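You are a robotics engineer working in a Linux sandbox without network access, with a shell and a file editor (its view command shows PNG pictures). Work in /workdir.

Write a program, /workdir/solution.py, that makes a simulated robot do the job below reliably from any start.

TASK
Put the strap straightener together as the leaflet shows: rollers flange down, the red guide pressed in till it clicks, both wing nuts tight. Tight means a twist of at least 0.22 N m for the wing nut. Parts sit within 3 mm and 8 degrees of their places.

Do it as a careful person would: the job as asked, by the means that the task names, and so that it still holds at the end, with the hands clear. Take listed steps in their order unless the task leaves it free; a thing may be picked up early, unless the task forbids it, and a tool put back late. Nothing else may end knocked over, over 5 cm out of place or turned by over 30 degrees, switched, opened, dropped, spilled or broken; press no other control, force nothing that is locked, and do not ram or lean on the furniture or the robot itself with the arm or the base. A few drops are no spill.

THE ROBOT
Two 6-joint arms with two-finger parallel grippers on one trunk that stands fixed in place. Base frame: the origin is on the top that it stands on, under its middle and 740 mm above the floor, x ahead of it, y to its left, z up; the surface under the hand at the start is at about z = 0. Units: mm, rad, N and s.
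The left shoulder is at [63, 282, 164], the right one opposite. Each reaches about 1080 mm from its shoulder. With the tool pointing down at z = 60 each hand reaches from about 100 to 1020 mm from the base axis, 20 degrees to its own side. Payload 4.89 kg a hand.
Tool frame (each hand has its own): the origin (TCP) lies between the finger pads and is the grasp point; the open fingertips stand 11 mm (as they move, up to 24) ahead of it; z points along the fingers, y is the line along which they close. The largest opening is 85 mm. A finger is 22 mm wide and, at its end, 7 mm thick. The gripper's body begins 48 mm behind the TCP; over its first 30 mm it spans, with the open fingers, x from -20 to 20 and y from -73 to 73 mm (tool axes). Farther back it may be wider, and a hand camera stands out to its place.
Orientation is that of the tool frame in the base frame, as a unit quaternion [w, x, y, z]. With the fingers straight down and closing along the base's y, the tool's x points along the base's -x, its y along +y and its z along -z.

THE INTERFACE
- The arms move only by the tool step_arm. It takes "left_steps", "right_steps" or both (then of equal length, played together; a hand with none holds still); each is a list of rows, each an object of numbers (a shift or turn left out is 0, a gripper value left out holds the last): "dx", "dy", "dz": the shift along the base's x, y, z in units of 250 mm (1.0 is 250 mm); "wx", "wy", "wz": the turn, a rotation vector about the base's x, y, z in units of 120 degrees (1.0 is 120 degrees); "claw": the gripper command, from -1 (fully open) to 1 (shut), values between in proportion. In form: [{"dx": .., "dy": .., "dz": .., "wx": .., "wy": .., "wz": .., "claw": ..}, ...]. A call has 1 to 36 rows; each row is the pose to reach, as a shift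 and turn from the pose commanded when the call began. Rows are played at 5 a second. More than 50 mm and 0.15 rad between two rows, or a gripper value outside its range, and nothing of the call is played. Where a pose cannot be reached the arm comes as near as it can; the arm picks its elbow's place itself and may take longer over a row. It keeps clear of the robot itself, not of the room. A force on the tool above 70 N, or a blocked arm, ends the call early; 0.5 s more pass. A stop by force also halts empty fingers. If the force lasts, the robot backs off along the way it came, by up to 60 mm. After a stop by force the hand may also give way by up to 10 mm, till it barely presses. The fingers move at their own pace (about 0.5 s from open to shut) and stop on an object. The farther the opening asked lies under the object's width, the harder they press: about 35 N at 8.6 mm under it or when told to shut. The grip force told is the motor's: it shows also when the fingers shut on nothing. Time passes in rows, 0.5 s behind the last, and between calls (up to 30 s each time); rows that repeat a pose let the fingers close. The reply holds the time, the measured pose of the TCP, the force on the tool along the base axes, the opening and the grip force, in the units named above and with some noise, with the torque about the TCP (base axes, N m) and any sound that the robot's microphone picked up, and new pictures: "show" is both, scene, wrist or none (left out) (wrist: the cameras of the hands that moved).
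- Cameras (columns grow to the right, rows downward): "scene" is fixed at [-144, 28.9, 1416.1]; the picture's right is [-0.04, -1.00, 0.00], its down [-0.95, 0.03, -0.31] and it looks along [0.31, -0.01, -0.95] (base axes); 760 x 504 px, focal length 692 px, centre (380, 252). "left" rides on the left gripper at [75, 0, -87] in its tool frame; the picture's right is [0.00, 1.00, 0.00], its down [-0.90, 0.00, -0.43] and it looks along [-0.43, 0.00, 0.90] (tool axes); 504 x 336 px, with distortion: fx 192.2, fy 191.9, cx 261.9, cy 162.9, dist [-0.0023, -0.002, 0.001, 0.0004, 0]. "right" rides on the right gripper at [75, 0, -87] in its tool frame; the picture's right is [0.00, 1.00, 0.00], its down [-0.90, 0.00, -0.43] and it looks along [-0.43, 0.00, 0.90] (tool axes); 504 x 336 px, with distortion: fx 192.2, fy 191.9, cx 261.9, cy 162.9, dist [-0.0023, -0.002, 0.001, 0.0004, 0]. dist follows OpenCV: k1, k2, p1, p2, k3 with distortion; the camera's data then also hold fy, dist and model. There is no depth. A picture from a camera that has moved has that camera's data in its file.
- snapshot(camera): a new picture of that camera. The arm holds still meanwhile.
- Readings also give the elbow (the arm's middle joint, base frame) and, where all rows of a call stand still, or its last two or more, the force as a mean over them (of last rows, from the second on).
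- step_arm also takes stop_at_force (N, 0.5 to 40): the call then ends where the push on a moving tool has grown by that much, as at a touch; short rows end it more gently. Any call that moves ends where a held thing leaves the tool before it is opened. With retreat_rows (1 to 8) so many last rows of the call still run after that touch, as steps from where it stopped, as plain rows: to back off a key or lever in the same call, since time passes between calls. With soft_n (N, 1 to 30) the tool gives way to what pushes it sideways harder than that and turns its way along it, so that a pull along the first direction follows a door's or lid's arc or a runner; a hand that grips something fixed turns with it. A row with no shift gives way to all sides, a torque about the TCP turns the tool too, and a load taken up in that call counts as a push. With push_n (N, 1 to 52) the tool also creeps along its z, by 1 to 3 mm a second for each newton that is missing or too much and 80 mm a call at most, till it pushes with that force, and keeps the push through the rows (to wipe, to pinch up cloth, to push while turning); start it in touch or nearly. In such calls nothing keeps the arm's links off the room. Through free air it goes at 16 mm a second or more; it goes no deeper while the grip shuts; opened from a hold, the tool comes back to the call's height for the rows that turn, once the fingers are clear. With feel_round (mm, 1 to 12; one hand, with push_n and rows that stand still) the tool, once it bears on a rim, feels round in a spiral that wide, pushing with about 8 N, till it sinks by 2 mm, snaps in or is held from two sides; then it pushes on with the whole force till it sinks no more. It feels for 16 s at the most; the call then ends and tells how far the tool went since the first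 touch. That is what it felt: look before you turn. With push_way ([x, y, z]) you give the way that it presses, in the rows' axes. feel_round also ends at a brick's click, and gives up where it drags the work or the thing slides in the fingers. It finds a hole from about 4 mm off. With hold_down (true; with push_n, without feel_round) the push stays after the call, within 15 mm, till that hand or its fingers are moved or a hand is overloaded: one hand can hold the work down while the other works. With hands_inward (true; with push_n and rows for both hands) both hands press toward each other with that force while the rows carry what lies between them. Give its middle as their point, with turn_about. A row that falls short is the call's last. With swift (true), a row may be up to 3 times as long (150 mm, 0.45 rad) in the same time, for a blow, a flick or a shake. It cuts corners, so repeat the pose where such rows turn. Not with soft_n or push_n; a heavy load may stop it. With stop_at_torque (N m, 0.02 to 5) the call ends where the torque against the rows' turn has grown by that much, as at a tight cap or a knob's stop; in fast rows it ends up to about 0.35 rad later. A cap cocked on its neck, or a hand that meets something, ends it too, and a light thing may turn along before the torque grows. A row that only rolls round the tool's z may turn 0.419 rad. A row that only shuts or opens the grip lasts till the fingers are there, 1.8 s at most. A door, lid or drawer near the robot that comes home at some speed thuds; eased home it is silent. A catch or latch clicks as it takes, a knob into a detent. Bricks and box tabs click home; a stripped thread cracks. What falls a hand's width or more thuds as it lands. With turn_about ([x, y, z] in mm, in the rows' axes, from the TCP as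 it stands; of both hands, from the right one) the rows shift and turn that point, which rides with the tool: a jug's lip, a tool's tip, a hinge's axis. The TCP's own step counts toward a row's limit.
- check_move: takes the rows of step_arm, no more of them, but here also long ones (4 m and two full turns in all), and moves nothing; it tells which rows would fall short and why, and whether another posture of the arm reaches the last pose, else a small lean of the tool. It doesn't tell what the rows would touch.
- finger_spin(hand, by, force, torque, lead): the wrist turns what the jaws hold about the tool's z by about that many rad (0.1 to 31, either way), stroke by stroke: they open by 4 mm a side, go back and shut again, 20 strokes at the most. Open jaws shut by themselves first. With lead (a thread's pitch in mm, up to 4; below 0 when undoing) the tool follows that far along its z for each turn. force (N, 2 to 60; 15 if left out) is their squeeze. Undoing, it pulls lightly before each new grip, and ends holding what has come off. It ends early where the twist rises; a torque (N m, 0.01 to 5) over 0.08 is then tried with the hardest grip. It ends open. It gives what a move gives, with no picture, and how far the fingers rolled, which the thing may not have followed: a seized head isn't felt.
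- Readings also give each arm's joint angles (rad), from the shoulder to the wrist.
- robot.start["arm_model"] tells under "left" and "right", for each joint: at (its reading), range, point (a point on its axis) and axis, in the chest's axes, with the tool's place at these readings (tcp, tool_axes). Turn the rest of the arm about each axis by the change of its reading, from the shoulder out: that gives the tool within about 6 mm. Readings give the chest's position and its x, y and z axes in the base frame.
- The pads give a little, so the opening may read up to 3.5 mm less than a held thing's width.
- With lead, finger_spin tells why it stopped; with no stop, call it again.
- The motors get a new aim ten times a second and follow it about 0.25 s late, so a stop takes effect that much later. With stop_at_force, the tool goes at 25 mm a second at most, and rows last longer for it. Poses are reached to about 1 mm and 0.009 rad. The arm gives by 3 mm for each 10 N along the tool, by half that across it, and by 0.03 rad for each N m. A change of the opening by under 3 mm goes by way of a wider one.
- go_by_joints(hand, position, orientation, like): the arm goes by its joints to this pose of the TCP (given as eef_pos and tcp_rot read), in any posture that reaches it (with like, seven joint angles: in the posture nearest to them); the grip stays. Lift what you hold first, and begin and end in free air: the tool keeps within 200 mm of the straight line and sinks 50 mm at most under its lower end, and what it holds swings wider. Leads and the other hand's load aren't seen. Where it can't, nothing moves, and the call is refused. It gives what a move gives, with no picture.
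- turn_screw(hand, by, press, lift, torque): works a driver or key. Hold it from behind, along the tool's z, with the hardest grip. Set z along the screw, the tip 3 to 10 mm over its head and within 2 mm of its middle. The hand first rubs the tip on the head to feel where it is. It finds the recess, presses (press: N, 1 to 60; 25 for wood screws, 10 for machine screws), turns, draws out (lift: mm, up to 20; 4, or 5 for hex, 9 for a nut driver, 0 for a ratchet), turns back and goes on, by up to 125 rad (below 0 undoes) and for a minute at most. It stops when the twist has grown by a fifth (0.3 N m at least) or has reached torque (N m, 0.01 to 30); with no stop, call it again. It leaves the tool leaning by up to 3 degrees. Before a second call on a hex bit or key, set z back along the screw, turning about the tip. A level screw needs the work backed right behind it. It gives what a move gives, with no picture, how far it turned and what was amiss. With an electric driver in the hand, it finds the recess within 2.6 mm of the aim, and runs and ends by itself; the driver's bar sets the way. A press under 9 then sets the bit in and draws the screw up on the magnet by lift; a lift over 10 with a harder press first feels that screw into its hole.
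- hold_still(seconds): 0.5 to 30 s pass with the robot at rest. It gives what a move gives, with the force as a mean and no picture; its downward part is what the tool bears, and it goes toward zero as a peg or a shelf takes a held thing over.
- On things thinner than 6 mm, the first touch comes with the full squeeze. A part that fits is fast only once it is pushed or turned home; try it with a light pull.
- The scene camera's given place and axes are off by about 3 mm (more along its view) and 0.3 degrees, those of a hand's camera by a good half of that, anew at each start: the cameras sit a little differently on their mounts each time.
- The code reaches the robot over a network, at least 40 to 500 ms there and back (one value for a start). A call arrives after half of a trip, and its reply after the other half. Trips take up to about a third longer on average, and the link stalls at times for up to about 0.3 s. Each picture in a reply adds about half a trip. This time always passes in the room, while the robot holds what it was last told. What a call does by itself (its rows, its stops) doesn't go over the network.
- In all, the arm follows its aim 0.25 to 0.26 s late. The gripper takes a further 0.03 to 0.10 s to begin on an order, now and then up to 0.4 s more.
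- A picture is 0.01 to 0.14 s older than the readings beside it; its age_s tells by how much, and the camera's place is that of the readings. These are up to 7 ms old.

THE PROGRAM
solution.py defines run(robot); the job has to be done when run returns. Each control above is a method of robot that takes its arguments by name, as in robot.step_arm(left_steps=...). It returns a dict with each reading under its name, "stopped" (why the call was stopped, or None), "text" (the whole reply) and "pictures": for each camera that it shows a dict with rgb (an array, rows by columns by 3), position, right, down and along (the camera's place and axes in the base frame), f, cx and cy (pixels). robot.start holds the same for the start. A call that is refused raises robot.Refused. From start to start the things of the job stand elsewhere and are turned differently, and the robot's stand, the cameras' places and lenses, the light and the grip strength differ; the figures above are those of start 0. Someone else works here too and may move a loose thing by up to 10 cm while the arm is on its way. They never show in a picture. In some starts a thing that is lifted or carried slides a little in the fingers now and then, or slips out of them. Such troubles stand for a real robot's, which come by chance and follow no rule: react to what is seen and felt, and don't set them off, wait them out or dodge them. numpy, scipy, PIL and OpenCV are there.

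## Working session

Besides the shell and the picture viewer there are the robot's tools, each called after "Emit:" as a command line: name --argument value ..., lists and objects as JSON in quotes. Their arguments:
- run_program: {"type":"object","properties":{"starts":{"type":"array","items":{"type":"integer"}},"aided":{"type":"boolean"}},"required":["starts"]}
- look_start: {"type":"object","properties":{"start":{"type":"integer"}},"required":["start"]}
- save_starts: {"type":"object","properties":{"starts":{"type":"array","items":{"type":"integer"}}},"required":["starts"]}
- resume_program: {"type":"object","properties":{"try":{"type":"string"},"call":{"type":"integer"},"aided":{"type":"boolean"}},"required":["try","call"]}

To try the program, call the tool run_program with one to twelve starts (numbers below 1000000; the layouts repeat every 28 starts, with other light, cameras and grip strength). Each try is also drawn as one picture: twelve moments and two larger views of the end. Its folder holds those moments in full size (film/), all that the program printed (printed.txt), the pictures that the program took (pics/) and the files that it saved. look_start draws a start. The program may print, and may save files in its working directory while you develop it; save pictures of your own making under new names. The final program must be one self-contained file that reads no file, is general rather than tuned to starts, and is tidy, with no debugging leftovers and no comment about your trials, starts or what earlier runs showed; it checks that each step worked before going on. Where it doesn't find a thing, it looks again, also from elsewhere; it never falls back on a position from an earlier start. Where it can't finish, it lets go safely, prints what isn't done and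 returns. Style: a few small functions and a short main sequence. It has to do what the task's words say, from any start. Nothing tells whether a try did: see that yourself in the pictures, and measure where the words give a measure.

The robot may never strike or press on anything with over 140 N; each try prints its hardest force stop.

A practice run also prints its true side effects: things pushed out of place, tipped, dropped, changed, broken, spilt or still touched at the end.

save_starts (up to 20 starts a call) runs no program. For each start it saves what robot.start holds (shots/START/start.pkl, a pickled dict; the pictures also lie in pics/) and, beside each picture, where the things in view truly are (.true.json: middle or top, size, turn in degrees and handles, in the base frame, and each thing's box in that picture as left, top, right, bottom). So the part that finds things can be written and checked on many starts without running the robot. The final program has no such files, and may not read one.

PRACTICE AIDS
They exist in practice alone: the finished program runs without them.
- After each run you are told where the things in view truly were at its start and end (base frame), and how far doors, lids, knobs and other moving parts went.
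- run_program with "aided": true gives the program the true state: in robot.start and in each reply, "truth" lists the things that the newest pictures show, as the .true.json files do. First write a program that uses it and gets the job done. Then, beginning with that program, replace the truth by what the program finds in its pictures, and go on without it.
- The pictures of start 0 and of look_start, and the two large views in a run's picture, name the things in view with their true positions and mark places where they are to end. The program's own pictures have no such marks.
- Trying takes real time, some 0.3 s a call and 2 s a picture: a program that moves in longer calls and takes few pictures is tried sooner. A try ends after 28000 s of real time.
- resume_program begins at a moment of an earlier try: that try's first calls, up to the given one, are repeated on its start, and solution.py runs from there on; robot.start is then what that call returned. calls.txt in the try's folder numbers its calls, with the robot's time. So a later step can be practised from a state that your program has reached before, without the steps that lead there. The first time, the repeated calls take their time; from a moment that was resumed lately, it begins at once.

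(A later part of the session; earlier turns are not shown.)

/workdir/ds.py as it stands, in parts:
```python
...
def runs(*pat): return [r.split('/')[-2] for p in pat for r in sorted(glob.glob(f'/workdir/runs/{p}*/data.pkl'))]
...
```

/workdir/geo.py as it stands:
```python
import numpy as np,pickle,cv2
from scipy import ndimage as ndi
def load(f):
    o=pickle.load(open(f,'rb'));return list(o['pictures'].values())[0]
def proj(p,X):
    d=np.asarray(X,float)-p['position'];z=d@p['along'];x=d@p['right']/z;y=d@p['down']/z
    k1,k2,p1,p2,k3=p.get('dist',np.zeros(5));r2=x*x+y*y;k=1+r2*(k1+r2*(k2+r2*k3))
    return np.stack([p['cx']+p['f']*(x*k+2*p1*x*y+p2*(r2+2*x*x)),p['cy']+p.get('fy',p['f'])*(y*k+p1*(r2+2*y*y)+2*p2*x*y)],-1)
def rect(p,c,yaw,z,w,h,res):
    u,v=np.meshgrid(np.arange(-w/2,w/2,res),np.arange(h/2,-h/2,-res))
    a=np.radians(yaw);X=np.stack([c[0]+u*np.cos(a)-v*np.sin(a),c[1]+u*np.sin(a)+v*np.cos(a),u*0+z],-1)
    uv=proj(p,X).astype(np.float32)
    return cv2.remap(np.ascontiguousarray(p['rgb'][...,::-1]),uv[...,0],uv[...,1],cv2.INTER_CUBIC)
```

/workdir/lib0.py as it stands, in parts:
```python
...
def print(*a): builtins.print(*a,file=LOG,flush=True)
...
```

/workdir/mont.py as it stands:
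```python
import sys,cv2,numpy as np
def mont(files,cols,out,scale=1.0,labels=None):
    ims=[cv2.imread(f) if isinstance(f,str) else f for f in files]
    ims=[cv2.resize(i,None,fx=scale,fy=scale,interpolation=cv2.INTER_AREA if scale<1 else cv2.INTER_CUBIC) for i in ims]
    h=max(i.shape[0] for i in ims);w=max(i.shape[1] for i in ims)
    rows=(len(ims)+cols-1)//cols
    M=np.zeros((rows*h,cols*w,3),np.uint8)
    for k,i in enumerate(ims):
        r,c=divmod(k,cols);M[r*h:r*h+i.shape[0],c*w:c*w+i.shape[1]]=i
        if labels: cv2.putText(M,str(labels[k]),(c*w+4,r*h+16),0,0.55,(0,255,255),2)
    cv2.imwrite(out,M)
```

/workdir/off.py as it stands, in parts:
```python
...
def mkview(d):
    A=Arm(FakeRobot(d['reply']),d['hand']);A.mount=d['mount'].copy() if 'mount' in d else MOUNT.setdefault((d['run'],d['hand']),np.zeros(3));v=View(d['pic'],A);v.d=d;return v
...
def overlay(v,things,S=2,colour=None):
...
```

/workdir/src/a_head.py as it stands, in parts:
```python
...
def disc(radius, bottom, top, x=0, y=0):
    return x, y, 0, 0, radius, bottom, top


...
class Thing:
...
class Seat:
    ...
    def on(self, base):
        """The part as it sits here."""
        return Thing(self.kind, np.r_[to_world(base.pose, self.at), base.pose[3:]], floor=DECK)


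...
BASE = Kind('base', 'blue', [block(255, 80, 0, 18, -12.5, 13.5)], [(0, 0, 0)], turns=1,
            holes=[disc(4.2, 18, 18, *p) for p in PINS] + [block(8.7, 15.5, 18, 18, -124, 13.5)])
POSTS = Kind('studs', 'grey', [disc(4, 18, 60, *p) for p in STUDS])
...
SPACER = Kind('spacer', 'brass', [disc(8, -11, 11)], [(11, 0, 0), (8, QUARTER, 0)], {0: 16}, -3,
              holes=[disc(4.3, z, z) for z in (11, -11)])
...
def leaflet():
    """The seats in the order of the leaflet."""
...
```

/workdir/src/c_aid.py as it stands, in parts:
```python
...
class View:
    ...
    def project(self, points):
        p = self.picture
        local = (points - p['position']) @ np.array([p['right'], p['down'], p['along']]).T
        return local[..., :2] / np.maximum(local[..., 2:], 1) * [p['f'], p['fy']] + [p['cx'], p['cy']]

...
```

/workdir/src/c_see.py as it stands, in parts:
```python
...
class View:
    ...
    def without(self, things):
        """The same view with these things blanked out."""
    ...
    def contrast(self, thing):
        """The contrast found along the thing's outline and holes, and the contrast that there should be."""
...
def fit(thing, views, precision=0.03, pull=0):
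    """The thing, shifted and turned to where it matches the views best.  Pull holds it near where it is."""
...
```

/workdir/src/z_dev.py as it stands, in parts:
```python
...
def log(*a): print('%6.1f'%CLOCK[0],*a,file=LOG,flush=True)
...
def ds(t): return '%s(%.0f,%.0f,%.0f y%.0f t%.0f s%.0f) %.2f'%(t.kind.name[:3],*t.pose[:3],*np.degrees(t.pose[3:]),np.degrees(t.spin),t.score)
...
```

```bash
cd /workdir && cat off.py ds.py | head -70; awk '$1>395 && $1<670' runs/025_start0/log.txt | grep -E "refind|PLAN|FINE|TROUBLE|pick_up/look" | cut -c1-190 | head -40
```

```text
import ds,types,time,numpy as np,cv2
from mont import mont
import glob
for f in ('a_head','b_arm','c_see','c_bench','d_job'): exec(compile(open(f'/workdir/src/{f}.py').read(),f,'exec'))
MOUNT={}
class FakeRobot:
    def __init__(s,reply): s.start=dict(reply,arm_model={'left':{'point':[[60,420,0]]},'right':{'point':[[60,-420,0]]}})
def mkview(d):
    A=Arm(FakeRobot(d['reply']),d['hand']);A.mount=d['mount'].copy() if 'mount' in d else MOUNT.setdefault((d['run'],d['hand']),np.zeros(3));v=View(d['pic'],A);v.d=d;return v
def truth(d,name): return [t for t in d['truth'] if t['name']==name]
def true_base(d):
    t=truth(d,'straightener base')
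    if not t: return None
    p=np.r_[t[0]['centre'][:2],0,np.radians(t[0]['yaw']),0];p[:3]=to_world(p,[12.5,-13.5,0]);return p
def overlay(v,things,S=2,colour=None):
    I=v.d['pic']['rgb'][...,::-1].copy() if colour is None else np.uint8(np.dstack([v.maps[colour]*255]*3))
    I[v.valid==0]=I[v.valid==0]//2+np.uint8([60,0,60]);I=cv2.resize(I,None,fx=S,fy=S,interpolation=cv2.INTER_CUBIC)
    for t in things:
        k=t.kind;up=abs(t.pose[4])<.5
        for sh in v.project(to_world(t.pose,corners((*(up and k.faces or k.solids),*(k.holes if up else ()))),t.spin)):
            cv2.polylines(I,[cv2.convexHull(np.int32(np.clip((sh+.5)*S-.5,-5000,5000)*8))],True,(0,255,255),1,cv2.LINE_AA,3)
    return I
import pickle,cv2,glob,numpy as np,types
from mont import mont
from geo import proj
def load(run):
    D=pickle.load(open(f'/workdir/runs/{run}/data.pkl','rb'))
    for i,d in enumerate(D): d['pic']['rgb']=cv2.imdecode(d['pic']['rgb'],1);d['run']=run;d['i']=i
    return D
def runs(*pat): return [r.split('/')[-2] for p in pat for r in sorted(glob.glob(f'/workdir/runs/{p}*/data.pkl'))]
def crop(d,X,r=32,img=None):
    u,v=proj(d['pic'],X).round().astype(int);I=d['pic']['rgb'][...,::-1] if img is None else img
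    I=cv2.copyMakeBorder(np.ascontiguousarray(I),200,200,200,200,0);return I[v+200-r:v+200+r,u+200-r:u+200+r]
 401.1 PLAN axl(260,-26,22 y-124 t90 s0) 0.64 left RELAY [265.6, -17.3, 46.3, -123.6, 0.0] [320.0, -261.2, 28.3, 270.0, 0.0] w 8 crowd 57 checks 4
 407.5 PIC 57 pick_up/refind/look [265.5, -17.0, 116.6, -123.5, 0.1]
 407.5 TROUBLE pick_up/approach/plan no grasp is in reach
 419.9 TROUBLE pick_up/approach/plan no grasp is in reach
 436.6 PLAN axl(223,-144,28 y150 t0 s0) 0.49 left seat [223.1, -144.1, 54.3, -89.7, 0.0] [247.8, -98.7, 56.3, -77.9, 0.0] w 8 crowd 0 checks 11
 446.2 PIC 66 pick_up/refind/look [225.0, -142.1, 122.3, -89.6, 0.0]
 446.2 TROUBLE pick_up/refind the part is not where it was seen
 456.5 TROUBLE pick_up/approach/plan no grasp is in reach
 473.9 PLAN axl(224,-144,28 y139 t0 s0) 0.49 left seat [223.7, -144.0, 54.3, -86.4, 0.0] [247.8, -98.7, 56.3, -77.9, 0.0] w 8 crowd 0 checks 11
 484.7 PIC 75 pick_up/refind/look [221.9, -143.0, 122.5, -86.7, -0.0]
 484.7 TROUBLE pick_up/refind the part is not where it was seen
 545.4 PLAN axl(251,-17,22 y-125 t90 s0) 0.75 left RELAY [247.7, -21.1, 44.8, -124.9, -33.8] [320.0, 173.6, 26.8, 270.0, -33.7] w 8 crowd 94 checks 26
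 563.2 PIC 93 pick_up/refind/look [227.4, -52.6, 102.9, -124.8, -33.7]
 563.2 PLAN axl(251,-17,22 y-125 t90 s0) 0.58 left RELAY [247.9, -21.4, 44.8, -125.0, -33.8] [320.0, 173.6, 26.8, 270.0, -33.7] w 8 crowd 99 checks 3
 567.5 PIC 94 pick_up/look [239.0, -39.6, 76.5, -124.8, -33.6]
 567.5 FINE axl(251,-18,22 y-125 t90 s0) 0.57 [ 0.23 -0.7   0.  ]
 573.0 TROUBLE pick_up/settle/go stopped in row 3 (left hand): the force on the tool passed its limit at 72 N (the readings are from after the stop); the commanded pose is now the measured o
 635.7 PLAN axl(251,-16,22 y55 t90 s0) 0.75 left seat [237.3, -35.6, 43.5, 55.5, 45.0] [265.3, -109.4, 54.0, -33.0, -45.0] w 8 crowd 82 checks 26
 656.3 PIC 112 pick_up/refind/look [207.1, -75.2, 93.8, 55.3, 45.2]
 656.3 PLAN axl(252,-14,22 y55 t90 s0) 0.65 left seat [238.8, -33.7, 43.5, 55.3, 45.0] [265.3, -109.4, 54.0, -33.0, -45.0] w 8 crowd 80 checks 3
 659.3 PIC 113 pick_up/look [230.0, -52.0, 64.0, 55.3, 45.0] ('axle', [-8.6, -10.4, -39.5], 6)
 659.3 FINE axl(252,-14,22 y55 t90 s0) 0.63 [-0.12 -0.06 -0.01]
 662.7 TROUBLE pick_up/go stopped in row 2 (left hand): the force on the tool changed by as much as was asked; the commanded pose now lies on the row's line, as far along as the tool got
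```

```bash
cd /workdir && cat > t25.py <<'E'
from off import *
import sys
D=ds.load(sys.argv[1]);ims=[]
for i in eval(sys.argv[2]):
    d=D[i];v=mkview(d);I=overlay(v,[],1)
    I=cv2.resize(d['pic']['rgb'][40:300,110:410,::-1],None,fx=1.7,fy=1.7,interpolation=cv2.INTER_CUBIC);cv2.putText(I,str(i),(5,20),0,.7,(0,255,255),2);ims.append(I)
while len(ims)%3: ims.append(ims[0]*0)
cv2.imwrite('v/a.png',np.vstack([np.hstack(ims[i:i+3]) for i in range(0,len(ims),3)]))
E
python3 t25.py 025_start0 "[26,57,66,93,94,113]"; cat > tr.py <<'E'
import pickle,sys
D=pickle.load(open(f'runs/{sys.argv[1]}/data.pkl','rb'))
names=sys.argv[3:] 
for i in eval(sys.argv[2]):
    d=D[i]; print(i,round(d['clock']),'; '.join('%s %s t%s y%s'%(t['name'][:8],[int(c) for c in t['centre']],t.get('tilt'),t.get('yaw')) for t in d['truth'] or [] if any(n in t['name'] for n in names)))
E
python3 tr.py 025_start0 "[26,57,66,93,94,95,113]" axle | cut -c1-260
```

```text
26 165 axle [197, 260, 28] t0 y-89.0; axle [252, -22, 22] t90 y-5.0; axle [279, -16, 30] t0 y-77.0; axle [253, 14, 30] t0 y-89.0
57 408 axle [276, -72, 30] t0 y-88.0; axle [250, -42, 30] t0 y-109.0; axle [250, -17, 22] t90 y145.0; axle [278, -15, 30] t0 y-78.0; axle [253, 14, 30] t0 y-89.0
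66 446 axle [276, -72, 30] t0 y-88.0; axle [250, -42, 30] t0 y-109.0; axle [250, -17, 22] t90 y145.0; axle [278, -15, 30] t0 y-78.0
93 563 axle [276, -72, 30] t0 y-88.0; axle [250, -42, 30] t0 y-109.0; axle [250, -17, 22] t90 y145.0; axle [278, -15, 30] t0 y-78.0; axle [253, 14, 30] t0 y-89.0
94 568 axle [276, -72, 30] t0 y-88.0; axle [251, -41, 30] t4 y-108.0; axle [250, -17, 22] t90 y145.0; axle [278, -15, 30] t0 y-78.0; axle [253, 14, 30] t0 y-89.0
95 577 axle [275, -70, 30] t0 y-88.0; axle [250, -41, 30] t0 y-108.0; axle [250, -17, 22] t90 y145.0; axle [278, -14, 30] t0 y-78.0; axle [253, 15, 30] t0 y-88.0
113 659 axle [275, -70, 30] t0 y-88.0; axle [251, -40, 30] t6 y-108.0; axle [250, -17, 22] t90 y145.0; axle [278, -14, 30] t0 y-78.0; axle [253, 15, 30] t0 y-88.0
```

View /workdir/v/a.png

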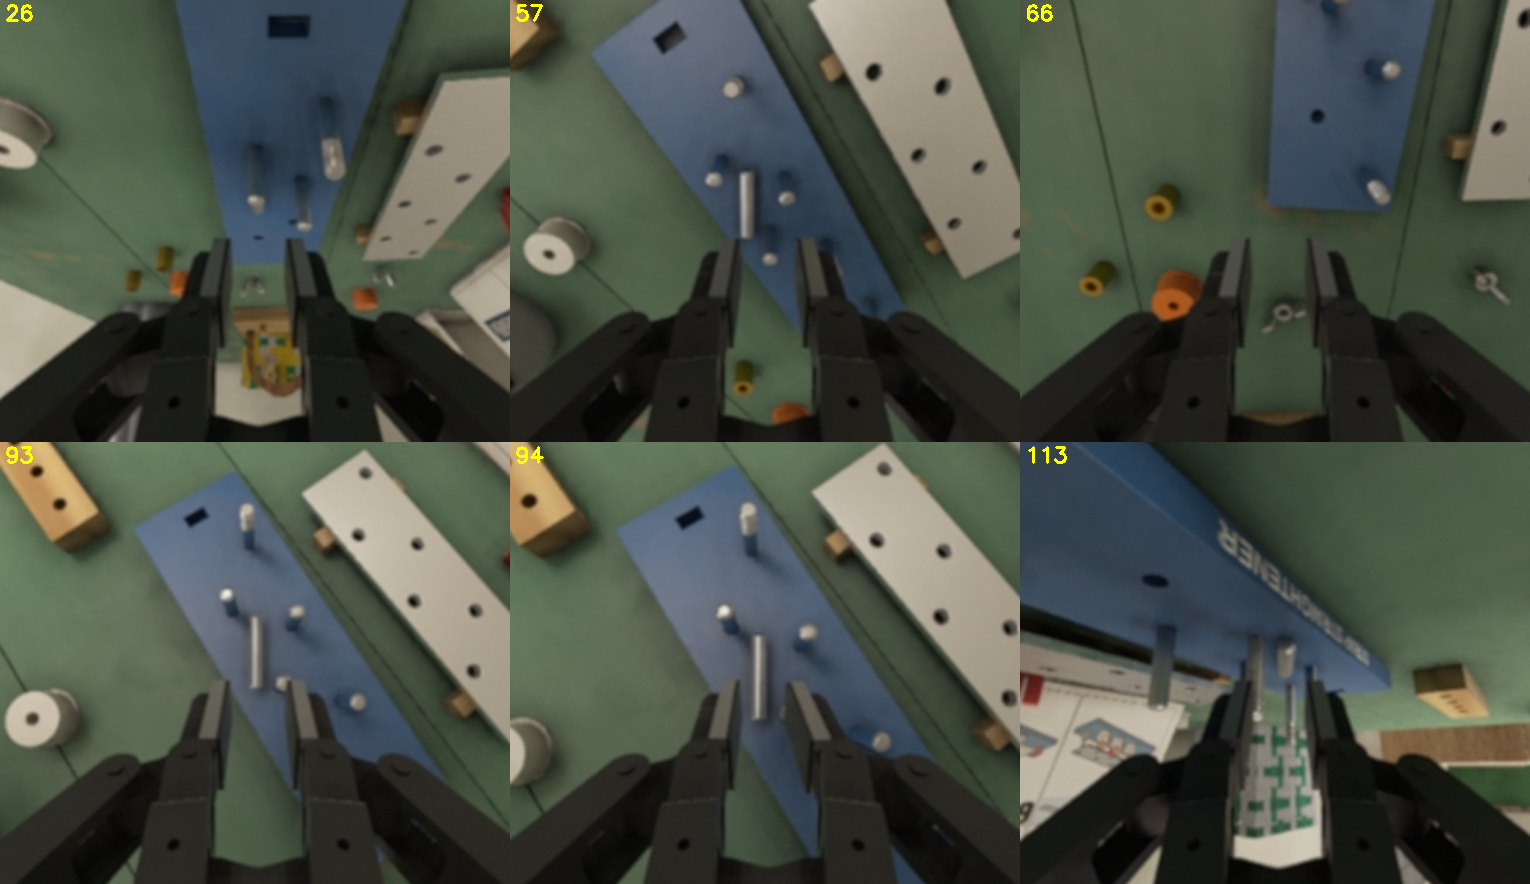

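```bash
cd /workdir && awk '$1>170 && $1<316' runs/025_start9/log.txt | sed 's/stopped in row/row/; s/the commanded pose.*T \[/T [/' | cut -c1-230 | head -36; grep -h "PLAN cov" runs/025_*/log.txt | awk 'NR%2==0' | cut -c1-150; grep -h "push_n': 10" runs/025_*/log.txt | grep -c snap;  grep -h "push_n': 25" runs/025_*/log.txt | grep -c snap; grep -c "push_n': 25" runs/025_*/log.txt | tr '\n' ' '; grep -n -B8 -A2 " 1641\.\| 164[0-2]\.[0-9]" runs/025_start3/calls.txt | cut -c1-200 | head -20
```

```text
 175.1 l pick_up/grip/step {} [186.3, 199.3, 55.1] w 7.8 F [-1.1, -0.4, 0.1]  T [-0.02, -0.02, -0.02]
 180.6 PIC 21 insert/look [139.3, -45.6, 122.6, -53.2, -11.2]
 180.6 TRACK True 0.83 [137.1, -41.6, 0.0, -83.2, 0.0]
 182.6 l insert/settle/go/step {} [139.3, -45.5, 122.7] w 0.1 F [0.1, -0.5, -0.3] row 1 (left hand): the held thing left the tool;  T [0.03, 0.05, 0.02]
 182.6 TROUBLE insert/settle/go row 1 (left hand): the held thing left the tool; the commanded pose is now the measured one
 186.0 PIC 22 look_round/scan/looks/look [138.1, -46.4, 200.3, -53.3, -11.2]
 190.2 PIC 23 look_round/scan/looks/look [231.8, 73.1, 196.7, -89.9, -0.0]
 193.8 PIC 24 look_round/scan/looks/look [296.4, -25.9, 202.9, -89.8, -0.2]
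 197.4 PIC 25 look_round/scan/looks/look [231.1, -129.3, 200.9, -90.3, 0.0]
 197.4 THINGS ora(281,9,10 y-90 t0 s0) 0.83 cov(376,-60,17 y-88 t0 s0) 0.77 whi(323,139,10 y-138 t0 s0) 0.77 axl(155,-40,22 y-178 t90 s0) 0.83 win(34,-157,10 y216 t0 s0) 0.72 spa(356,-199,11 y-80 t0 s0) 0.64 whi(263,318,10 y-86 t0
 197.4 TRACK True 0.82 [136.5, -41.6, 0.0, -83.1, 0.0]
 197.4 PLAN axl(155,-40,22 y-178 t90 s0) 0.83 left seat [180.5, -39.0, 41.1, 1.7, -56.2] [124.7, -56.6, 55.3, 51.9, 33.8] w 8 crowd 56 checks 8
 209.6 PIC 26 pick_up/refind/look [237.3, -37.5, 79.1, 1.6, -56.3]
 209.6 PLAN axl(152,-40,22 y-178 t90 s0) 0.69 left seat [177.8, -38.7, 41.1, 2.2, -56.2] [124.7, -56.6, 55.3, 51.9, 33.8] w 8 crowd 60 checks 3
 214.9 PIC 27 pick_up/look [202.3, -38.1, 56.1, 2.3, -56.1]
 214.9 FINE axl(153,-40,22 y-177 t90 s0) 0.70 [0.3  0.08 0.01]
 222.6 l pick_up/grip/step {} [179.0, -37.8, 41.4] w 7.6 F [-0.8, 0.1, 0.7]  T [0.01, 0.0, -0.04]
 229.9 PIC 28 insert/look [123.8, -56.9, 123.2, 51.8, 33.9] ('axle', [3.0, -0.4, -30.0], 0)
 229.9 TRACK True 0.75 [137.6, -40.6, 0.0, -83.2, 0.0]
 253.4 l insert/press/step {'push_n': 10, 'feel_round': 4} [125.3, -55.9, 48.9] w 7.6 F [-0.5, -3.4, 5.2]  the left tool went since the first touch: [-0.7, 0.3, -4.3] T [-0.03, -0.05, -0.01]
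 257.4 PIC 29 look [125.4, -53.8, 123.5, 50.9, 33.7]
 257.4 TRACK True 0.78 [137.7, -40.5, 0.0, -83.2, 0.0]
 261.3 l pick_up/approach/plan/use/park/go/step {} [80.8, -11.7, 283.7] w 12.9 F [0.0, -0.3, -0.3]  left hand out of reach, approached as far as the arm can: row 9 (row 9: the arm would meet the robot's body; short by 11.0 mm and 
 261.3 TROUBLE pick_up/approach/plan/use/park/go the arm fell short
 269.6 PIC 30 look_round/scan/looks/look [300.5, -26.9, 200.0, -90.0, -0.1]
 273.3 PIC 31 look_round/scan/looks/look [230.8, -127.9, 197.8, -90.0, -0.1]
 273.3 THINGS ora(281,9,10 y-90 t0 s0) 0.83 cov(377,-60,17 y-88 t0 s0) 0.78 win(34,-157,10 y216 t0 s0) 0.70 spa(242,-237,11 y-81 t0 s0) 0.69 spa(357,-199,11 y-80 t0 s0) 0.61 whi(324,139,10 y-138 t0 s0) 0.64 whi(263,318,10 y-86 t0 
 273.3 TRACK True 0.81 [136.6, -41.4, 0.0, -83.2, 0.0]
 290.2 PLAN axl(181,264,28 y174 t0 s0) 0.74 right seat [181.3, 263.5, 54.3, 129.1, 0.0] [166.8, -66.0, 56.3, 126.8, 0.0] w 8 crowd 0 checks 10
 296.3 PIC 32 pick_up/approach/calibrate/looks/look [150.8, -56.5, 169.0, -83.4, -0.2]
 301.9 PIC 33 pick_up/approach/calibrate/looks/look [177.8, -23.7, 131.5, 7.0, -0.0]
 307.4 PIC 34 pick_up/approach/calibrate/looks/look [145.4, 2.7, 170.8, 96.6, 0.1]
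 313.1 PIC 35 pick_up/approach/calibrate/looks/look [117.6, -32.8, 128.6, 186.8, -0.1]
 313.1 CALIB right 0.87 [1.3 0.8 0.4] [138.3, -41.7, 0.0, -83.2, 0.0]
 677.9 PLAN cov(405,-29,17 y273 t0 s0) 0.80 right seat [404.6, -28.9, 28.0, 93.4, 0.0] [186.8, -71.4, 54.0, -277.5, 0.0] w 55 crowd 72 checks 3
 746.4 PLAN cov(370,36,17 y-88 t0 s0) 0.79 left seat [370.5, 36.3, 28.0, -87.8, 0.0] [266.0, -76.5, 54.0, -85.9, 0.0] w 55 crowd 51 checks 3
 609.2 PLAN cov(376,1,17 y270 t0 s0) 0.83 left seat [375.6, 15.2, 26.9, 90.3, -45.0] [272.7, -34.1, 52.9, -264.3, -45.0] w 55 crowd 44 checks 3
 741.5 PLAN cov(371,-30,17 y-98 t0 s0) 0.84 left seat [373.1, -16.1, 26.9, 81.8, -45.0] [250.6, -31.6, 52.9, -261.6, -45.0] w 55 crowd 39 checks 3
 706.2 PLAN cov(389,-49,17 y281 t0 s0) 0.80 right seat [388.6, -49.5, 28.0, 100.7, 0.0] [263.6, -32.6, 54.0, -276.1, 0.0] w 55 crowd 67 checks 3
 852.9 PLAN cov(379,-35,17 y251 t0 s0) 0.87 right seat [383.9, -22.0, 26.9, 71.0, -45.0] [258.4, -1.1, 52.9, -272.0, -45.0] w 55 crowd 31 checks 3
 613.8 PLAN cov(377,-36,17 y-92 t0 s0) 0.87 left seat [376.9, -50.3, 26.9, -92.0, -45.0] [266.1, -63.7, 52.9, -86.5, -45.0] w 55 crowd 41 checks 3
 595.7 PLAN cov(372,23,17 y268 t0 s0) 0.74 right seat [371.4, 15.0, 27.7, 87.9, 22.5] [277.0, -2.7, 53.7, -268.5, 22.5] w 55 crowd 76 checks 3
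 587.2 PLAN cov(378,-18,17 y-96 t0 s0) 0.82 right seat [377.7, -18.2, 28.0, 84.0, 0.0] [263.6, -60.2, 54.0, -266.8, 0.0] w 55 crowd 67 checks 3
 832.3 PLAN cov(378,-60,17 y-88 t0 s0) 0.81 right seat [378.0, -60.0, 28.0, 92.2, 0.0] [153.2, -40.2, 54.0, -263.6, 0.0] w 55 crowd 72 checks 3
10
0
runs/025_start0/log.txt:0 runs/025_start1/log.txt:1 runs/025_start13/log.txt:1 runs/025_start15/log.txt:0 runs/025_start2/log.txt:1 runs/025_start3/log.txt:1 runs/025_start4/log.txt:1 runs/025_start5/log.txt:1 runs/025_start6/log.txt:1 runs/025_start7/log.txt:1 runs/025_start8/log.txt:1 runs/025_start9/log.txt:1 886-886 1628.4 s step_arm
887-887 1629.9 s hold_still
888-888 1631.4 s hold_still
889-889 1632.8 s hold_still
890-890 1634.8 s step_arm
891-891 1636.2 s hold_still
892-892 1637.7 s hold_still
893-893 1639.2 s hold_still
894:894 1641.5 s step_arm
895-895 1643.0 s hold_still
896-896 1644.5 s hold_still
```

```bash
cd /workdir && awk '$1>1450 && $1<1646' runs/025_start3/log.txt | grep -v twist| sed 's/stopped in row/row/; s/the commanded pose.*T \[/T [/' | cut -c1-250 | head -20; awk '$1>470 && $1<560' runs/025_start5/log.txt | sed 's/stopped in row/row/; s/the commanded pose.*T \[/T [/' | cut -c1-290 | head -30;  awk '$1>530 && $1<590' runs/025_start13/log.txt | cut -c1-200 | head -14
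```

```text
1451.4 PIC 123 pick_up/look [314.3, 121.4, 47.2, 183.2, 33.9]
1451.4 FINE win(285,120,8 y183 t90 s0) 0.32 [-1.69 -0.14 -0.01]
1459.8 r pick_up/grip/step {} [298.3, 120.3, 26.7] w 38.1 F [-0.1, -0.1, -0.2]  T [-0.02, 0.0, -0.01]
1472.7 r set_down/go/step {'stop_at_force': 3} [340.6, -216.1, 22.1] w 38.1 F [-1.0, 0.4, 0.7] row 6 (right hand): the force on the tool changed by as much as was asked; T [0.0, -0.01, 0.0]
1478.3 PIC 124 look_round/scan/looks/look [339.4, -215.2, 198.0, -0.1, -56.1]
1484.2 PIC 125 look_round/scan/looks/look [248.9, -137.3, 202.6, 90.1, 0.1]
1487.9 PIC 126 look_round/scan/looks/look [316.5, -36.4, 199.9, 90.0, 0.0]
1491.5 PIC 127 look_round/scan/looks/look [246.7, 62.4, 200.2, 90.0, -0.2]
1491.5 THINGS win(322,-217,10 y178 t0 s0) 0.78 spa(331,184,8 y3 t90 s0) 0.38 axl(598,-88,22 y241 t90 s0) 0.61 cov(625,-213,3 y180 t0 s0) 0.47 axl(497,442,22 y-90 t90 s0) 0.67 whi(152,687,35 y397 t96 s0) 0.67 win(99,477,10 y57 t0 s0) 0.44 axl(175,625,
1491.5 TRACK True 0.71 [235.3, -50.8, 0.0, -81.2, 0.0]
1491.5 PLAN win(322,-217,10 y178 t0 s0) 0.78 right seat [321.7, -217.3, 26.7, -2.1, 0.0] [253.9, 41.1, 80.7, 98.8, 0.0] w 38 crowd 0 checks 8
1502.3 PIC 128 pick_up/refind/look [322.0, -216.5, 97.0, -2.3, -0.1]
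1502.3 PLAN win(322,-217,10 y-0 t0 s0) 0.78 right seat [322.4, -217.2, 26.7, -0.2, 0.0] [253.9, 41.1, 80.7, 98.8, 0.0] w 38 crowd 0 checks 3
1507.7 PIC 129 pick_up/look [321.3, -218.0, 54.2, -0.0, -0.1] ('wing nut', [0.8, 2.0, -44.2], 0)
1507.7 FINE win(322,-217,10 y-1 t0 s0) 0.78 [-0.02  0.23 -0.01]
1515.7 r pick_up/grip/step {} [322.2, -216.5, 25.7] w 38.0 F [0.1, -0.1, 0.2]  T [-0.01, -0.03, -0.03]
1525.2 PIC 130 insert/look [253.8, 41.3, 124.0, 183.3, -0.0] ('wing nut', [-0.2, 0.3, -15.0], 2)
1525.2 TRACK True 0.77 [233.5, -51.5, 0.0, -81.1, 0.0]
1537.1 r insert/press/step {'push_n': 10, 'feel_round': 4} [253.4, 42.2, 84.6] w 38.0 F [0.1, 0.6, 1.3] row 4 (right hand): it sank and bears again, or is held from two sides;  the right tool went since the first touch: [0.6, 1.2, 0.1] T [0.01, -0.01
1539.9 r tighten/roll/step {'stop_at_torque': 0.25} [253.8, 42.3, 84.9] w 38.0 F [-0.2, 0.8, 0.6] row 9 (right hand): the torque grew by the amount asked;  T [0.01, 0.02, 0.0]
 477.6 r insert/press/step {'push_n': 10, 'feel_round': 4} [242.8, -13.3, 84.5] w 32.2 F [-0.8, 0.0, 7.8]  the right tool went since the first touch: [0.6, 0.8, 0.0] T [-0.07, 0.04, 0.02]
 479.2 PIC 47 insert/look [242.2, -13.7, 121.1, 73.2, 0.3] ('roller', [1.7, -0.3, -21.1], 0)
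 479.2 TRACK True 0.89 [241.9, -14.5, 0.0, -91.8, 0.0]
 500.7 r insert/press/step {'push_n': 10, 'feel_round': 5} [237.1, -13.2, 84.2] w 32.2 F [0.8, -0.6, 7.9]  the right tool went since the first touch: [-5.0, 0.2, -0.2] T [-0.07, -0.05, 0.0]
 502.4 PIC 48 insert/look [236.0, -12.6, 122.0, 73.2, -0.3] ('roller', [1.9, -0.5, -21.0], 0)
 502.4 TRACK True 0.9 [242.1, -14.3, 0.0, -91.9, 0.0]
 526.0 r insert/press/step {'push_n': 10, 'feel_round': 6} [237.0, -13.1, 84.1] w 32.2 F [1.5, -1.7, 9.7]  the right tool went since the first touch: [-5.4, 0.6, -0.2] T [-0.07, -0.05, 0.02]
 527.6 TROUBLE insert the part does not go in
 541.8 PIC 49 look_round/scan/looks/look [210.7, 197.2, 198.5, 162.8, -0.1]
 546.6 PIC 50 look_round/scan/looks/look [256.9, -101.4, 200.7, 90.4, 0.2]
 549.9 PIC 51 look_round/scan/looks/look [325.7, -1.8, 199.4, 89.8, -0.2]
 553.2 PIC 52 look_round/scan/looks/look [255.3, 97.4, 201.3, 89.9, 0.2]
 553.2 THINGS cov(380,-35,17 y251 t0 s0) 0.78 spa(330,-192,11 y-82 t0 s0) 0.75 whi(211,199,10 y173 t0 s0) 0.70 spa(188,-228,11 y55 t0 s0) 0.70 win(115,-65,10 y204 t0 s0) 0.60 gui(158,-150,16 y111 t0 s0) 0.51 axl(24,360,28 y112 t0 s0) 0.44 ora(426,-280,10 y162 t0 s0) 0.79 whi(455,210,10 y-1
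 553.2 TRACK True 0.85 [242.2, -14.3, 0.0, -91.9, 0.0]
 553.2 PLAN whi(211,199,10 y173 t0 s0) 0.70 right seat [215.4, 200.6, 31.0, 22.7, -11.2] [244.6, -10.4, 49.0, 58.1, -11.2] w 32 crowd 1 checks 9
 539.3 r insert/press/step {'push_n': 10, 'feel_round': 4} [250.0, -134.4, 49.0] w 30.8 F [-0.1, 0.2, 0.0] stopped in row 4 (right hand): it sank and bears again, or is held from two sides;  the right
 542.8 PIC 54 look [249.3, -134.1, 126.1, 18.9, 11.5]
 542.8 TRACK True 0.72 [250.4, -79.7, 0.0, -86.1, 0.0]
 542.8 PLAN spa(392,-133,11 y-65 t0 s0) 0.63 right seat [392.4, -132.5, 32.3, 25.2, 0.0] [276.8, 10.3, 50.3, 33.9, 0.0] w 16 crowd 1 checks 4
 549.3 PIC 55 pick_up/refind/look [394.9, -132.8, 101.3, 25.2, 0.1]
 549.3 PLAN spa(393,-134,11 y17 t0 s0) 0.68 right seat [392.6, -133.6, 32.3, 31.6, 0.0] [276.8, 10.3, 50.3, 33.9, 0.0] w 16 crowd 0 checks 3
 554.7 PIC 56 pick_up/look [391.5, -134.2, 59.0, 31.4, -0.3]
 554.7 FINE spa(392,-134,11 y17 t0 s0) 0.71 [-0.49 -0.01  0.  ]
 562.2 r pick_up/grip/step {} [391.6, -133.1, 32.1] w 0.0 F [-1.1, 1.3, -0.6]  T [0.01, 0.0, -0.01]
 562.2 TROUBLE pick_up the fingers did not close on the part
 567.7 PIC 57 look_round/scan/looks/look [391.5, -131.8, 199.7, 31.4, 0.2]
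 572.1 PIC 58 look_round/scan/looks/look [263.3, -167.3, 200.4, 90.0, 0.2]
 575.7 PIC 59 look_round/scan/looks/look [331.9, -65.7, 199.7, 90.0, -0.2]
 579.2 PIC 60 look_round/scan/looks/look [263.5, 34.1, 199.4, 90.0, -0.2]
```

```bash
cd /workdir && cat > t26.py <<'E'
import glob,re,sys,collections
out=collections.defaultdict(list)
for f in sorted(glob.glob(f'runs/{sys.argv[1]}*/log.txt')):
    kind=None;t0=0
    for l in open(f):
        t=float(l.split()[0])
        if ' PLAN ' in l: kind=l.split()[2][:3];m=re.findall(r'\[([^\]]*)\]',l);place=[float(x) for x in m[1].split(',')]
        if 'PIC' in l and 'insert/look' in l: t0=t
        if 'insert/press' in l and "'push_n': 10" in l:
            z=float(re.search(r'\} \[([^\]]*)\]',l).group(1).split(',')[2]);w=re.search(r'first touch: \[([^\]]*)\]',l)
            w=[float(x) for x in w.group(1).split(',')] if w else [0,0,0]
            out[kind].append('%s:%.0fs/%.1f/%.0f%s%s'%(f.split('start')[1].split('/')[0],t-t0,(w[0]**2+w[1]**2)**.5,w[2],'' if abs(z-place[2])<2.5 else '/S%.0f'%(z-place[2]),'' if 'it sank' in l else '!'))
for k,v in out.items(): print(k,' '.join(v))
E
python3 t26.py 025; python3 tr.py 025_start5 "[45,46,47,48,49,50]" axle | cut -c1-260; awk '$1>553 && $1<610' runs/025_start5/log.txt | grep press | cut -c1-300
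```

```text
axl 0:13s/1.7/-0 0:8s/2.2/-11 0:8s/3.3/-6/S11 0:10s/5.0/-7/S12 0:8s/3.5/-7/S11 0:9s/4.2/-7/S13 0:10s/4.9/-7/S13 0:12s/3.5/-7/S13 0:15s/3.7/-16 0:11s/2.4/-11 1:9s/2.7/-11 1:9s/0.3/-10 1:13s/1.7/-0 1:9s/0.4/-10 1:13s/2.5/-0 13:12s/1.6/-11 13:13s/3.8/-11 13:8s/0.5/-10 13:12s/2.9/-11 13:10s/0.3/-10 15:11s/1.7/-1 15:10s/2.6/-11 15:14s/1.7/-1 15:14s/1.4/-1 15:9s/0.3/-10 2:15s/1.7/-1 2:9s/1.0/-10 2:10s/1.5/-11 2:13s/1.5/-1 2:10s/1.7/-0 3:15s/2.0/-11 3:14s/2.5/-11 3:10s/0.3/-10 3:12s/0.2/-9 3:15s/0.4/-10 4:14s/1.2/0 4:10s/0.5/-10 4:10s/0.4/-10 4:14s/2.1/0 4:13s/1.1/0 5:9s/2.8/-11 5:10s/3.2/-11 5:11s/1.4/0 5:14s/3.8/-0 5:9s/2.6/-11 6:9s/0.3/-10 6:14s/1.5/-0 6:9s/2.2/-11 6:11s/1.1/-0 6:15s/2.4/-1 7:12s/1.7/0 7:11s/1.3/-1 7:10s/1.5/-11 7:7s/0.1/-10 7:9s/0.6/-10 8:12s/2.8/-0 8:12s/0.9/0 8:13s/1.2/-0 8:7s/0.1/-10 8:12s/1.9/0 9:12s/2.4/-11 9:10s/0.6/-10 9:24s/0.8/-4/S-6! 9:12s/1.9/-0/S-2 9:11s/0.2/-10
whi 1:14s/1.4/0 1:14s/1.3/0 1:12s/1.6/0 13:18s/1.6/0 13:14s/1.5/0 13:18s/1.9/-34 15:10s/0.2/-35 15:14s/1.6/0 2:13s/1.7/0 2:23s/3.4/-35 2:12s/2.3/0 3:16s/1.5/0 3:13s/1.5/0 3:12s/2.0/0 4:12s/2.0/0 4:14s/1.2/0 4:14s/1.8/0 5:22s/1.0/0/S34! 5:24s/2.6/0! 5:22s/1.0/0/S35! 5:22s/5.0/-0/S35! 5:24s/5.4/-0/S35! 5:14s/1.2/0 5:24s/2.0/0! 6:14s/1.9/-35 6:12s/1.6/0 6:14s/2.5/-0 7:24s/0.5/-0/S35! 7:13s/2.5/0 7:24s/1.7/-0! 7:18s/1.4/0 8:23s/0.9/0! 8:16s/1.6/0 8:12s/1.7/0 9:13s/1.8/0 9:24s/0.8/0/S34! 9:13s/2.4/-35 9:19s/0.5/-34/S-3
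ora 1:14s/1.7/0 1:27s/0.7/0/S34! 1:14s/2.3/-0 13:12s/2.3/0 13:14s/0.4/-0 15:13s/1.3/0 2:17s/1.6/0 2:10s/1.8/0 3:16s/1.4/0 3:14s/2.1/0 4:14s/2.3/0 4:15s/1.3/0 5:24s/1.0/0! 5:25s/2.2/0! 6:14s/1.1/-35 6:16s/2.0/-35 7:14s/2.2/0 7:11s/1.7/0 8:16s/2.1/0 8:13s/1.9/0 9:16s/1.5/-35/S9 9:15s/1.9/0
spa 1:12s/2.2/-42 1:14s/1.2/-0 13:12s/1.2/0 13:11s/2.1/-42 2:12s/1.2/-0 2:13s/1.6/-0 3:26s/2.0/-0/S5! 3:16s/2.0/0 4:19s/1.1/0 4:12s/1.1/-42 5:13s/1.7/-0 5:14s/1.2/-0 6:13s/1.4/-0 6:13s/1.2/-1 7:11s/1.8/-42 7:16s/1.7/-0 8:11s/1.6/0 8:15s/4.4/-42 9:16s/1.7/-0 9:16s/2.5/-0
gui 1:7s/0.2/-1 13:10s/0.8/-1 2:9s/1.8/-10 3:10s/0.5/-1 4:10s/1.5/-9 5:8s/2.1/-10 6:6s/0.6/-1 7:8s/2.0/-9 8:6s/0.4/-1 9:15s/0.3/-1
cov 1:11s/2.1/-17/S4 13:25s/0.0/-1/S4! 2:15s/1.9/-3 3:26s/0.9/-4 4:30s/1.9/-1/S3! 5:13s/0.8/0/S8 6:19s/2.8/-5 7:11s/1.9/-16/S5 8:24s/1.7/-2/S3! 9:20s/0.9/-0/S4
win 1:12s/0.4/-0 1:16s/0.1/-0 13:15s/0.3/-0 13:10s/1.8/-6 2:9s/0.2/-0 2:7s/2.4/-6 3:10s/0.2/0 3:10s/1.4/0/S8 3:12s/1.3/0/S4 4:9s/2.7/-6 4:9s/0.8/-6 5:11s/0.4/-0 5:12s/0.1/0 6:10s/0.5/-1 6:8s/2.4/-7/S-4 7:6s/1.4/-6 7:12s/1.6/-2/S-3 8:8s/0.2/-0 8:8s/0.1/-0 9:8s/1.4/-6 9:13s/0.3/-0
45 442 axle [267, -44, 30] t0 y-107.0; axle [243, 41, 30] t0 y-78.0; axle [241, -15, 30] t0 y-122.0; axle [269, 12, 30] t0 y-138.0
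46 456 axle [239, -71, 30] t0 y-102.0; axle [267, -44, 30] t0 y-107.0; axle [243, 41, 30] t0 y-78.0; axle [241, -15, 30] t0 y-122.0; axle [269, 12, 30] t0 y-138.0
47 479 axle [239, -71, 30] t0 y-102.0; axle [267, -44, 30] t0 y-107.0; axle [243, 41, 30] t0 y-78.0; axle [241, -15, 30] t0 y-119.0; axle [269, 12, 30] t0 y-138.0
48 502 axle [239, -71, 30] t0 y-102.0; axle [267, -44, 30] t0 y-107.0; axle [243, 41, 30] t0 y-78.0; axle [241, -15, 30] t0 y-109.0; axle [269, 12, 30] t0 y-138.0
49 542 axle [239, -71, 30] t0 y-102.0; axle [267, -44, 30] t0 y-107.0; axle [243, 41, 30] t0 y-78.0; axle [241, -15, 30] t0 y-107.0; axle [269, 12, 30] t0 y-138.0
50 547 axle [239, -71, 30] t0 y-102.0; axle [267, -44, 30] t0 y-107.0; axle [243, 41, 30] t0 y-78.0; axle [241, -15, 30] t0 y-107.0; axle [269, 12, 30] t0 y-138.0
 595.7 r insert/press/step {'push_n': 10, 'feel_round': 4} [243.3, -9.8, 50.4] w 32.3 F [1.6, -0.7, 1.1] stopped in row 4 (right hand): it sank and bears again, or is held from two sides;  the right tool went since the first touch: [-1.2, 0.3, 0.4] T [-0.02, -0.1, -0.01]
```

```bash
cd /workdir && cat > t27.py <<'E'
from off import *
import collections
res=collections.defaultdict(lambda:([],[]))
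for r in ds.runs('025'):
    D=ds.load(r)
    for d in D:
        if d['base'] is None or not (d['tag']=='look' or 'look_round/scan' in d['tag']): continue
        n=sum(d['filled']);v=mkview(d);base=Thing(BASE,d['base']);S=leaflet()
        one=d['tag']=='look'
        for k,pos in ((n-1,0),(n,1)):
            if not 0<=k<14: continue
            others=[Thing(POSTS,base.pose)]+[s.on(base) for s in S[:k]]+([] if pos else [])
            w=v.without(others);t=S[k].on(base);f,due=w.contrast(t)
            ft=fit(t,[w],0.1,pull=0.05)
            res[t.kind.name,one][pos].append((round(ft.score,2),round(due),r[9:]+':%d'%d['i']))
    del D
for (k,one),(p,n) in sorted(res.items()):
    print(k,'post' if one else 'round',len(p),len(n),'\n  filled low',sorted(p)[:5],'\n  empty high',sorted(n)[-4:])
E
time python3 t27.py 2>&1 | sed 's/np.float64//g' | cut -c1-220
```

```text
axle round 62 58 
  filled low [((-0.0), 0, '0:131'), ((-0.0), 0, '0:148'), ((-0.0), 0, '0:23'), ((-0.0), 0, '0:36'), ((-0.0), 0, '0:37')] 
  empty high [((0.38), 22, '0:25'), ((0.38), 22, '0:39'), ((0.41), 22, '0:30'), ((0.43), 21, '0:48')]
axle post 54 44 
  filled low [((0.05), 1, '9:29'), ((0.48), 23, '5:30'), ((0.52), 23, '5:18'), ((0.55), 24, '5:34'), ((0.61), 24, '4:40')] 
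  empty high [((-0.0), 26, '5:18'), ((-0.0), 27, '1:26'), ((0.01), 26, '9:39'), ((0.03), 2, '15:19')]
cover post 9 9 
  filled low [((0.63), 393, '13:76'), ((0.65), 265, '7:71'), ((0.71), 186, '6:70'), ((0.72), 366, '9:80'), ((0.74), 366, '4:76')] 
  empty high [((-0.0), 263, '5:76'), ((-0.0), 264, '1:73'), ((-0.0), 270, '8:72'), ((0.01), 262, '9:76')]
guide post 9 9 
  filled low [((0.47), 99, '7:67'), ((0.48), 101, '9:76'), ((0.5), 102, '5:76'), ((0.58), 103, '8:72'), ((0.58), 106, '4:72')] 
  empty high [((-0.01), 0, '7:63'), ((-0.01), 0, '9:72'), ((-0.01), 6, '8:68'), ((-0.01), 29, '13:68')]
orange roller round 4 7 
  filled low [((0.35), 61, '5:51'), ((0.5), 44, '5:50'), ((0.66), 88, '5:52'), ((0.77), 97, '5:49')] 
  empty high [((-0.0), 36, '15:54'), ((-0.0), 47, '1:42'), ((-0.0), 61, '1:43'), ((-0.0), 88, '1:44')]
orange roller post 19 20 
  filled low [((0.51), 90, '5:43'), ((0.56), 87, '7:43'), ((0.65), 85, '4:48'), ((0.68), 98, '5:60'), ((0.73), 97, '9:51')] 
  empty high [((-0.0), 104, '7:39'), ((-0.0), 106, '1:38'), ((-0.0), 106, '2:38'), ((-0.0), 106, '9:47')]
spacer round 4 8 
  filled low [((-0.0), 0, '8:61'), ((0.0), 3, '8:63'), ((0.02), 8, '8:62'), ((0.2), 15, '8:64')] 
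  empty high [((-0.0), 14, '13:60'), ((-0.0), 15, '8:62'), ((-0.0), 23, '13:57'), ((-0.0), 24, '8:63')]
spacer post 18 18 
  filled low [((0.18), 39, '13:64'), ((0.2), 35, '2:58'), ((0.22), 35, '13:68'), ((0.23), 37, '2:62'), ((0.25), 34, '6:62')] 
  empty high [((-0.0), 61, '9:68'), ((-0.0), 69, '13:64'), ((-0.0), 75, '7:59'), ((-0.0), 84, '5:68')]
white roller round 11 8 
  filled low [((-0.0), 0, '13:60'), ((-0.0), 0, '1:41'), ((0.34), 60, '13:58'), ((0.47), 106, '13:57'), ((0.54), 88, '13:59')] 
  empty high [((-0.0), 58, '15:37'), ((-0.0), 67, '15:35'), ((-0.0), 81, '5:49'), ((0.01), 47, '5:50')]
white roller post 29 29 
  filled low [((0.51), 104, '2:38'), ((0.58), 87, '7:47'), ((0.59), 107, '5:39'), ((0.6), 83, '2:46'), ((0.6), 106, '7:39')] 
  empty high [((-0.0), 126, '13:30'), ((-0.0), 131, '8:30'), ((0.01), 77, '4:48'), ((0.02), 84, '5:43')]
real	0m24.473s
user	0m24.252s
sys	0m0.625s
```

```bash
cd /workdir && cat > t27.py <<'E'
from off import *
import collections
res=collections.defaultdict(lambda:([],[]))
for r in ds.runs('025','020'):
    D=ds.load(r);G=[]
    for d in D:
        if d['base'] is None or 'filled' not in d: continue
        if d['tag']=='look': G.append([d])
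        elif 'look_round/scan' in d['tag']:
            if G and G[-1][-1]['i']==d['i']-1 and G[-1][-1]['tag']!='look': G[-1].append(d)
            else: G.append([d])
    for g in G:
        d=g[-1];n=sum(d['filled']);V=[mkview(d) for d in g];base=Thing(BASE,d['base']);S=leaflet()
        for k,pos in ((n-1,0),(n,1)):
            if not 0<=k<14: continue
            t=S[k].on(base);t.kind=replace(t.kind,holes=())
            others=[s.on(base) for s in S[:k] if s.kind is S[k].kind]
            W=[v.without(others) for v in V]
            ft=fit(t,W,0.1,pull=0.05)
            res[t.kind.name,len(g)>1][pos].append((round(float(ft.score),2),r[1:3]+'_'+r[9:]+':%d'%d['i']))
    del D
for (k,one),(p,n) in sorted(res.items()):
    print(k,'round' if one else 'post',len(p),len(n),'\n  filled low',sorted(p)[:5],'\n  empty high',sorted(n)[-4:])
E
time python3 t27.py 2>&1 | cut -c1-220
```

```text
axle post 54 44 
  filled low [(0.05, '25_9:29'), (0.48, '25_5:30'), (0.52, '25_5:18'), (0.55, '25_5:34'), (0.61, '25_4:40')] 
  empty high [(-0.0, '25_9:18'), (-0.0, '25_9:29'), (0.01, '25_9:39'), (0.03, '25_15:19')]
axle round 14 13 
  filled low [(0.55, '25_0:48'), (0.58, '25_15:37'), (0.67, '25_0:151'), (0.67, '25_0:39'), (0.67, '25_0:98')] 
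  empty high [(0.09, '25_0:25'), (0.1, '25_0:30'), (0.15, '25_0:39'), (0.2, '25_0:48')]
cover post 9 9 
  filled low [(0.58, '25_13:76'), (0.58, '25_7:71'), (0.61, '25_9:80'), (0.63, '25_4:76'), (0.63, '25_6:70')] 
  empty high [(0.05, '25_5:76'), (0.06, '25_8:72'), (0.06, '25_9:76'), (0.08, '25_1:73')]
guide post 9 9 
  filled low [(0.46, '25_7:67'), (0.46, '25_9:76'), (0.48, '25_5:76'), (0.54, '25_8:72'), (0.56, '25_1:73')] 
  empty high [(-0.01, '25_6:62'), (-0.01, '25_7:63'), (-0.01, '25_8:68'), (-0.01, '25_9:72')]
orange roller post 19 23 
  filled low [(0.43, '25_5:43'), (0.54, '25_7:43'), (0.6, '25_4:48'), (0.65, '25_13:46'), (0.67, '25_2:50')] 
  empty high [(-0.0, '25_8:34'), (-0.0, '25_8:42'), (-0.0, '25_9:47'), (-0.0, '25_9:56')]
orange roller round 1 1 
  filled low [(0.55, '25_5:52')] 
  empty high [(-0.0, '25_1:44')]
spacer post 18 18 
  filled low [(0.17, '25_13:64'), (0.18, '25_2:58'), (0.19, '25_2:62'), (0.21, '25_13:68'), (0.21, '25_6:62')] 
  empty high [(-0.0, '25_8:54'), (-0.0, '25_8:58'), (-0.0, '25_9:64'), (-0.0, '25_9:68')]
spacer round 1 2 
  filled low [(0.2, '25_8:64')] 
  empty high [(-0.0, '25_13:60'), (-0.0, '25_8:64')]
white roller post 32 29 
  filled low [(0.51, '25_2:38'), (0.6, '25_5:39'), (0.6, '25_7:39'), (0.62, '25_15:52'), (0.62, '25_2:46')] 
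  empty high [(-0.0, '25_8:30'), (-0.0, '25_9:43'), (0.07, '25_4:48'), (0.07, '25_5:43')]
white roller round 2 2 
  filled low [(0.46, '25_13:60'), (0.78, '25_1:44')] 
  empty high [(-0.01, '25_15:37'), (0.01, '25_5:52')]
real	0m23.957s
user	0m23.777s
sys	0m0.715s
```

```bash
cd /workdir && cat > t28.py <<'E'
from off import *
ims=[]
for r,i in (('025_start13',64),('025_start2',58),('025_start8',61),('025_start8',64),('025_start6',62),('025_start9',29)):
    d=ds.load(r)[i];v=mkview(d);n=sum(d['filled']);base=Thing(BASE,d['base']);t=leaflet()[n-1].on(base)
    u,w=v.project(t.pose[:3]).round().astype(int)
    row=[]
    for I in (d['pic']['rgb'][...,::-1],np.uint8(np.dstack([v.maps[t.kind.colour]*255]*3))):
        I=cv2.copyMakeBorder(np.ascontiguousarray(I),100,100,100,100,0)[w+70:w+130,u+70:u+130];row.append(cv2.resize(I,None,fx=4,fy=4,interpolation=cv2.INTER_CUBIC))
    ims.append(np.vstack(row))
    if t.kind is SPACER:
        k=replace(t.kind,faces=[disc(8,11,11)]);print([round(fit(replace(t,kind=kk),[vv],.1,pull=.05).score,2) for kk in (k,replace(k,holes=())) for vv in (v,v.without([Thing(POSTS,base.pose)]))])
cv2.imwrite('v/a.png',np.hstack(ims))
E
python3 t28.py
```

```text
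[np.float64(0.26), np.float64(0.43), np.float64(0.33), np.float64(0.44)]
[np.float64(0.35), np.float64(0.53), np.float64(0.46), np.float64(0.53)]Traceback (most recent call last):
  File "/workdir/t28.py", line 8, in <module>
    I=cv2.copyMakeBorder(np.ascontiguousarray(I),100,100,100,100,0)[w+70:w+130,u+70:u+130];row.append(cv2.resize(I,None,fx=4,fy=4,interpolation=cv2.INTER_CUBIC))
                                                                                                      ~~~~~~~~~~^^^^^^^^^^^^^^^^^^^^^^^^^^^^^^^^^^^^^^^^^^^^^^^^
cv2.error: OpenCV(4.12.0) /io/opencv/modules/imgproc/src/resize.cpp:4208: error: (-215:Assertion failed) !ssize.empty() in function 'resize'
```

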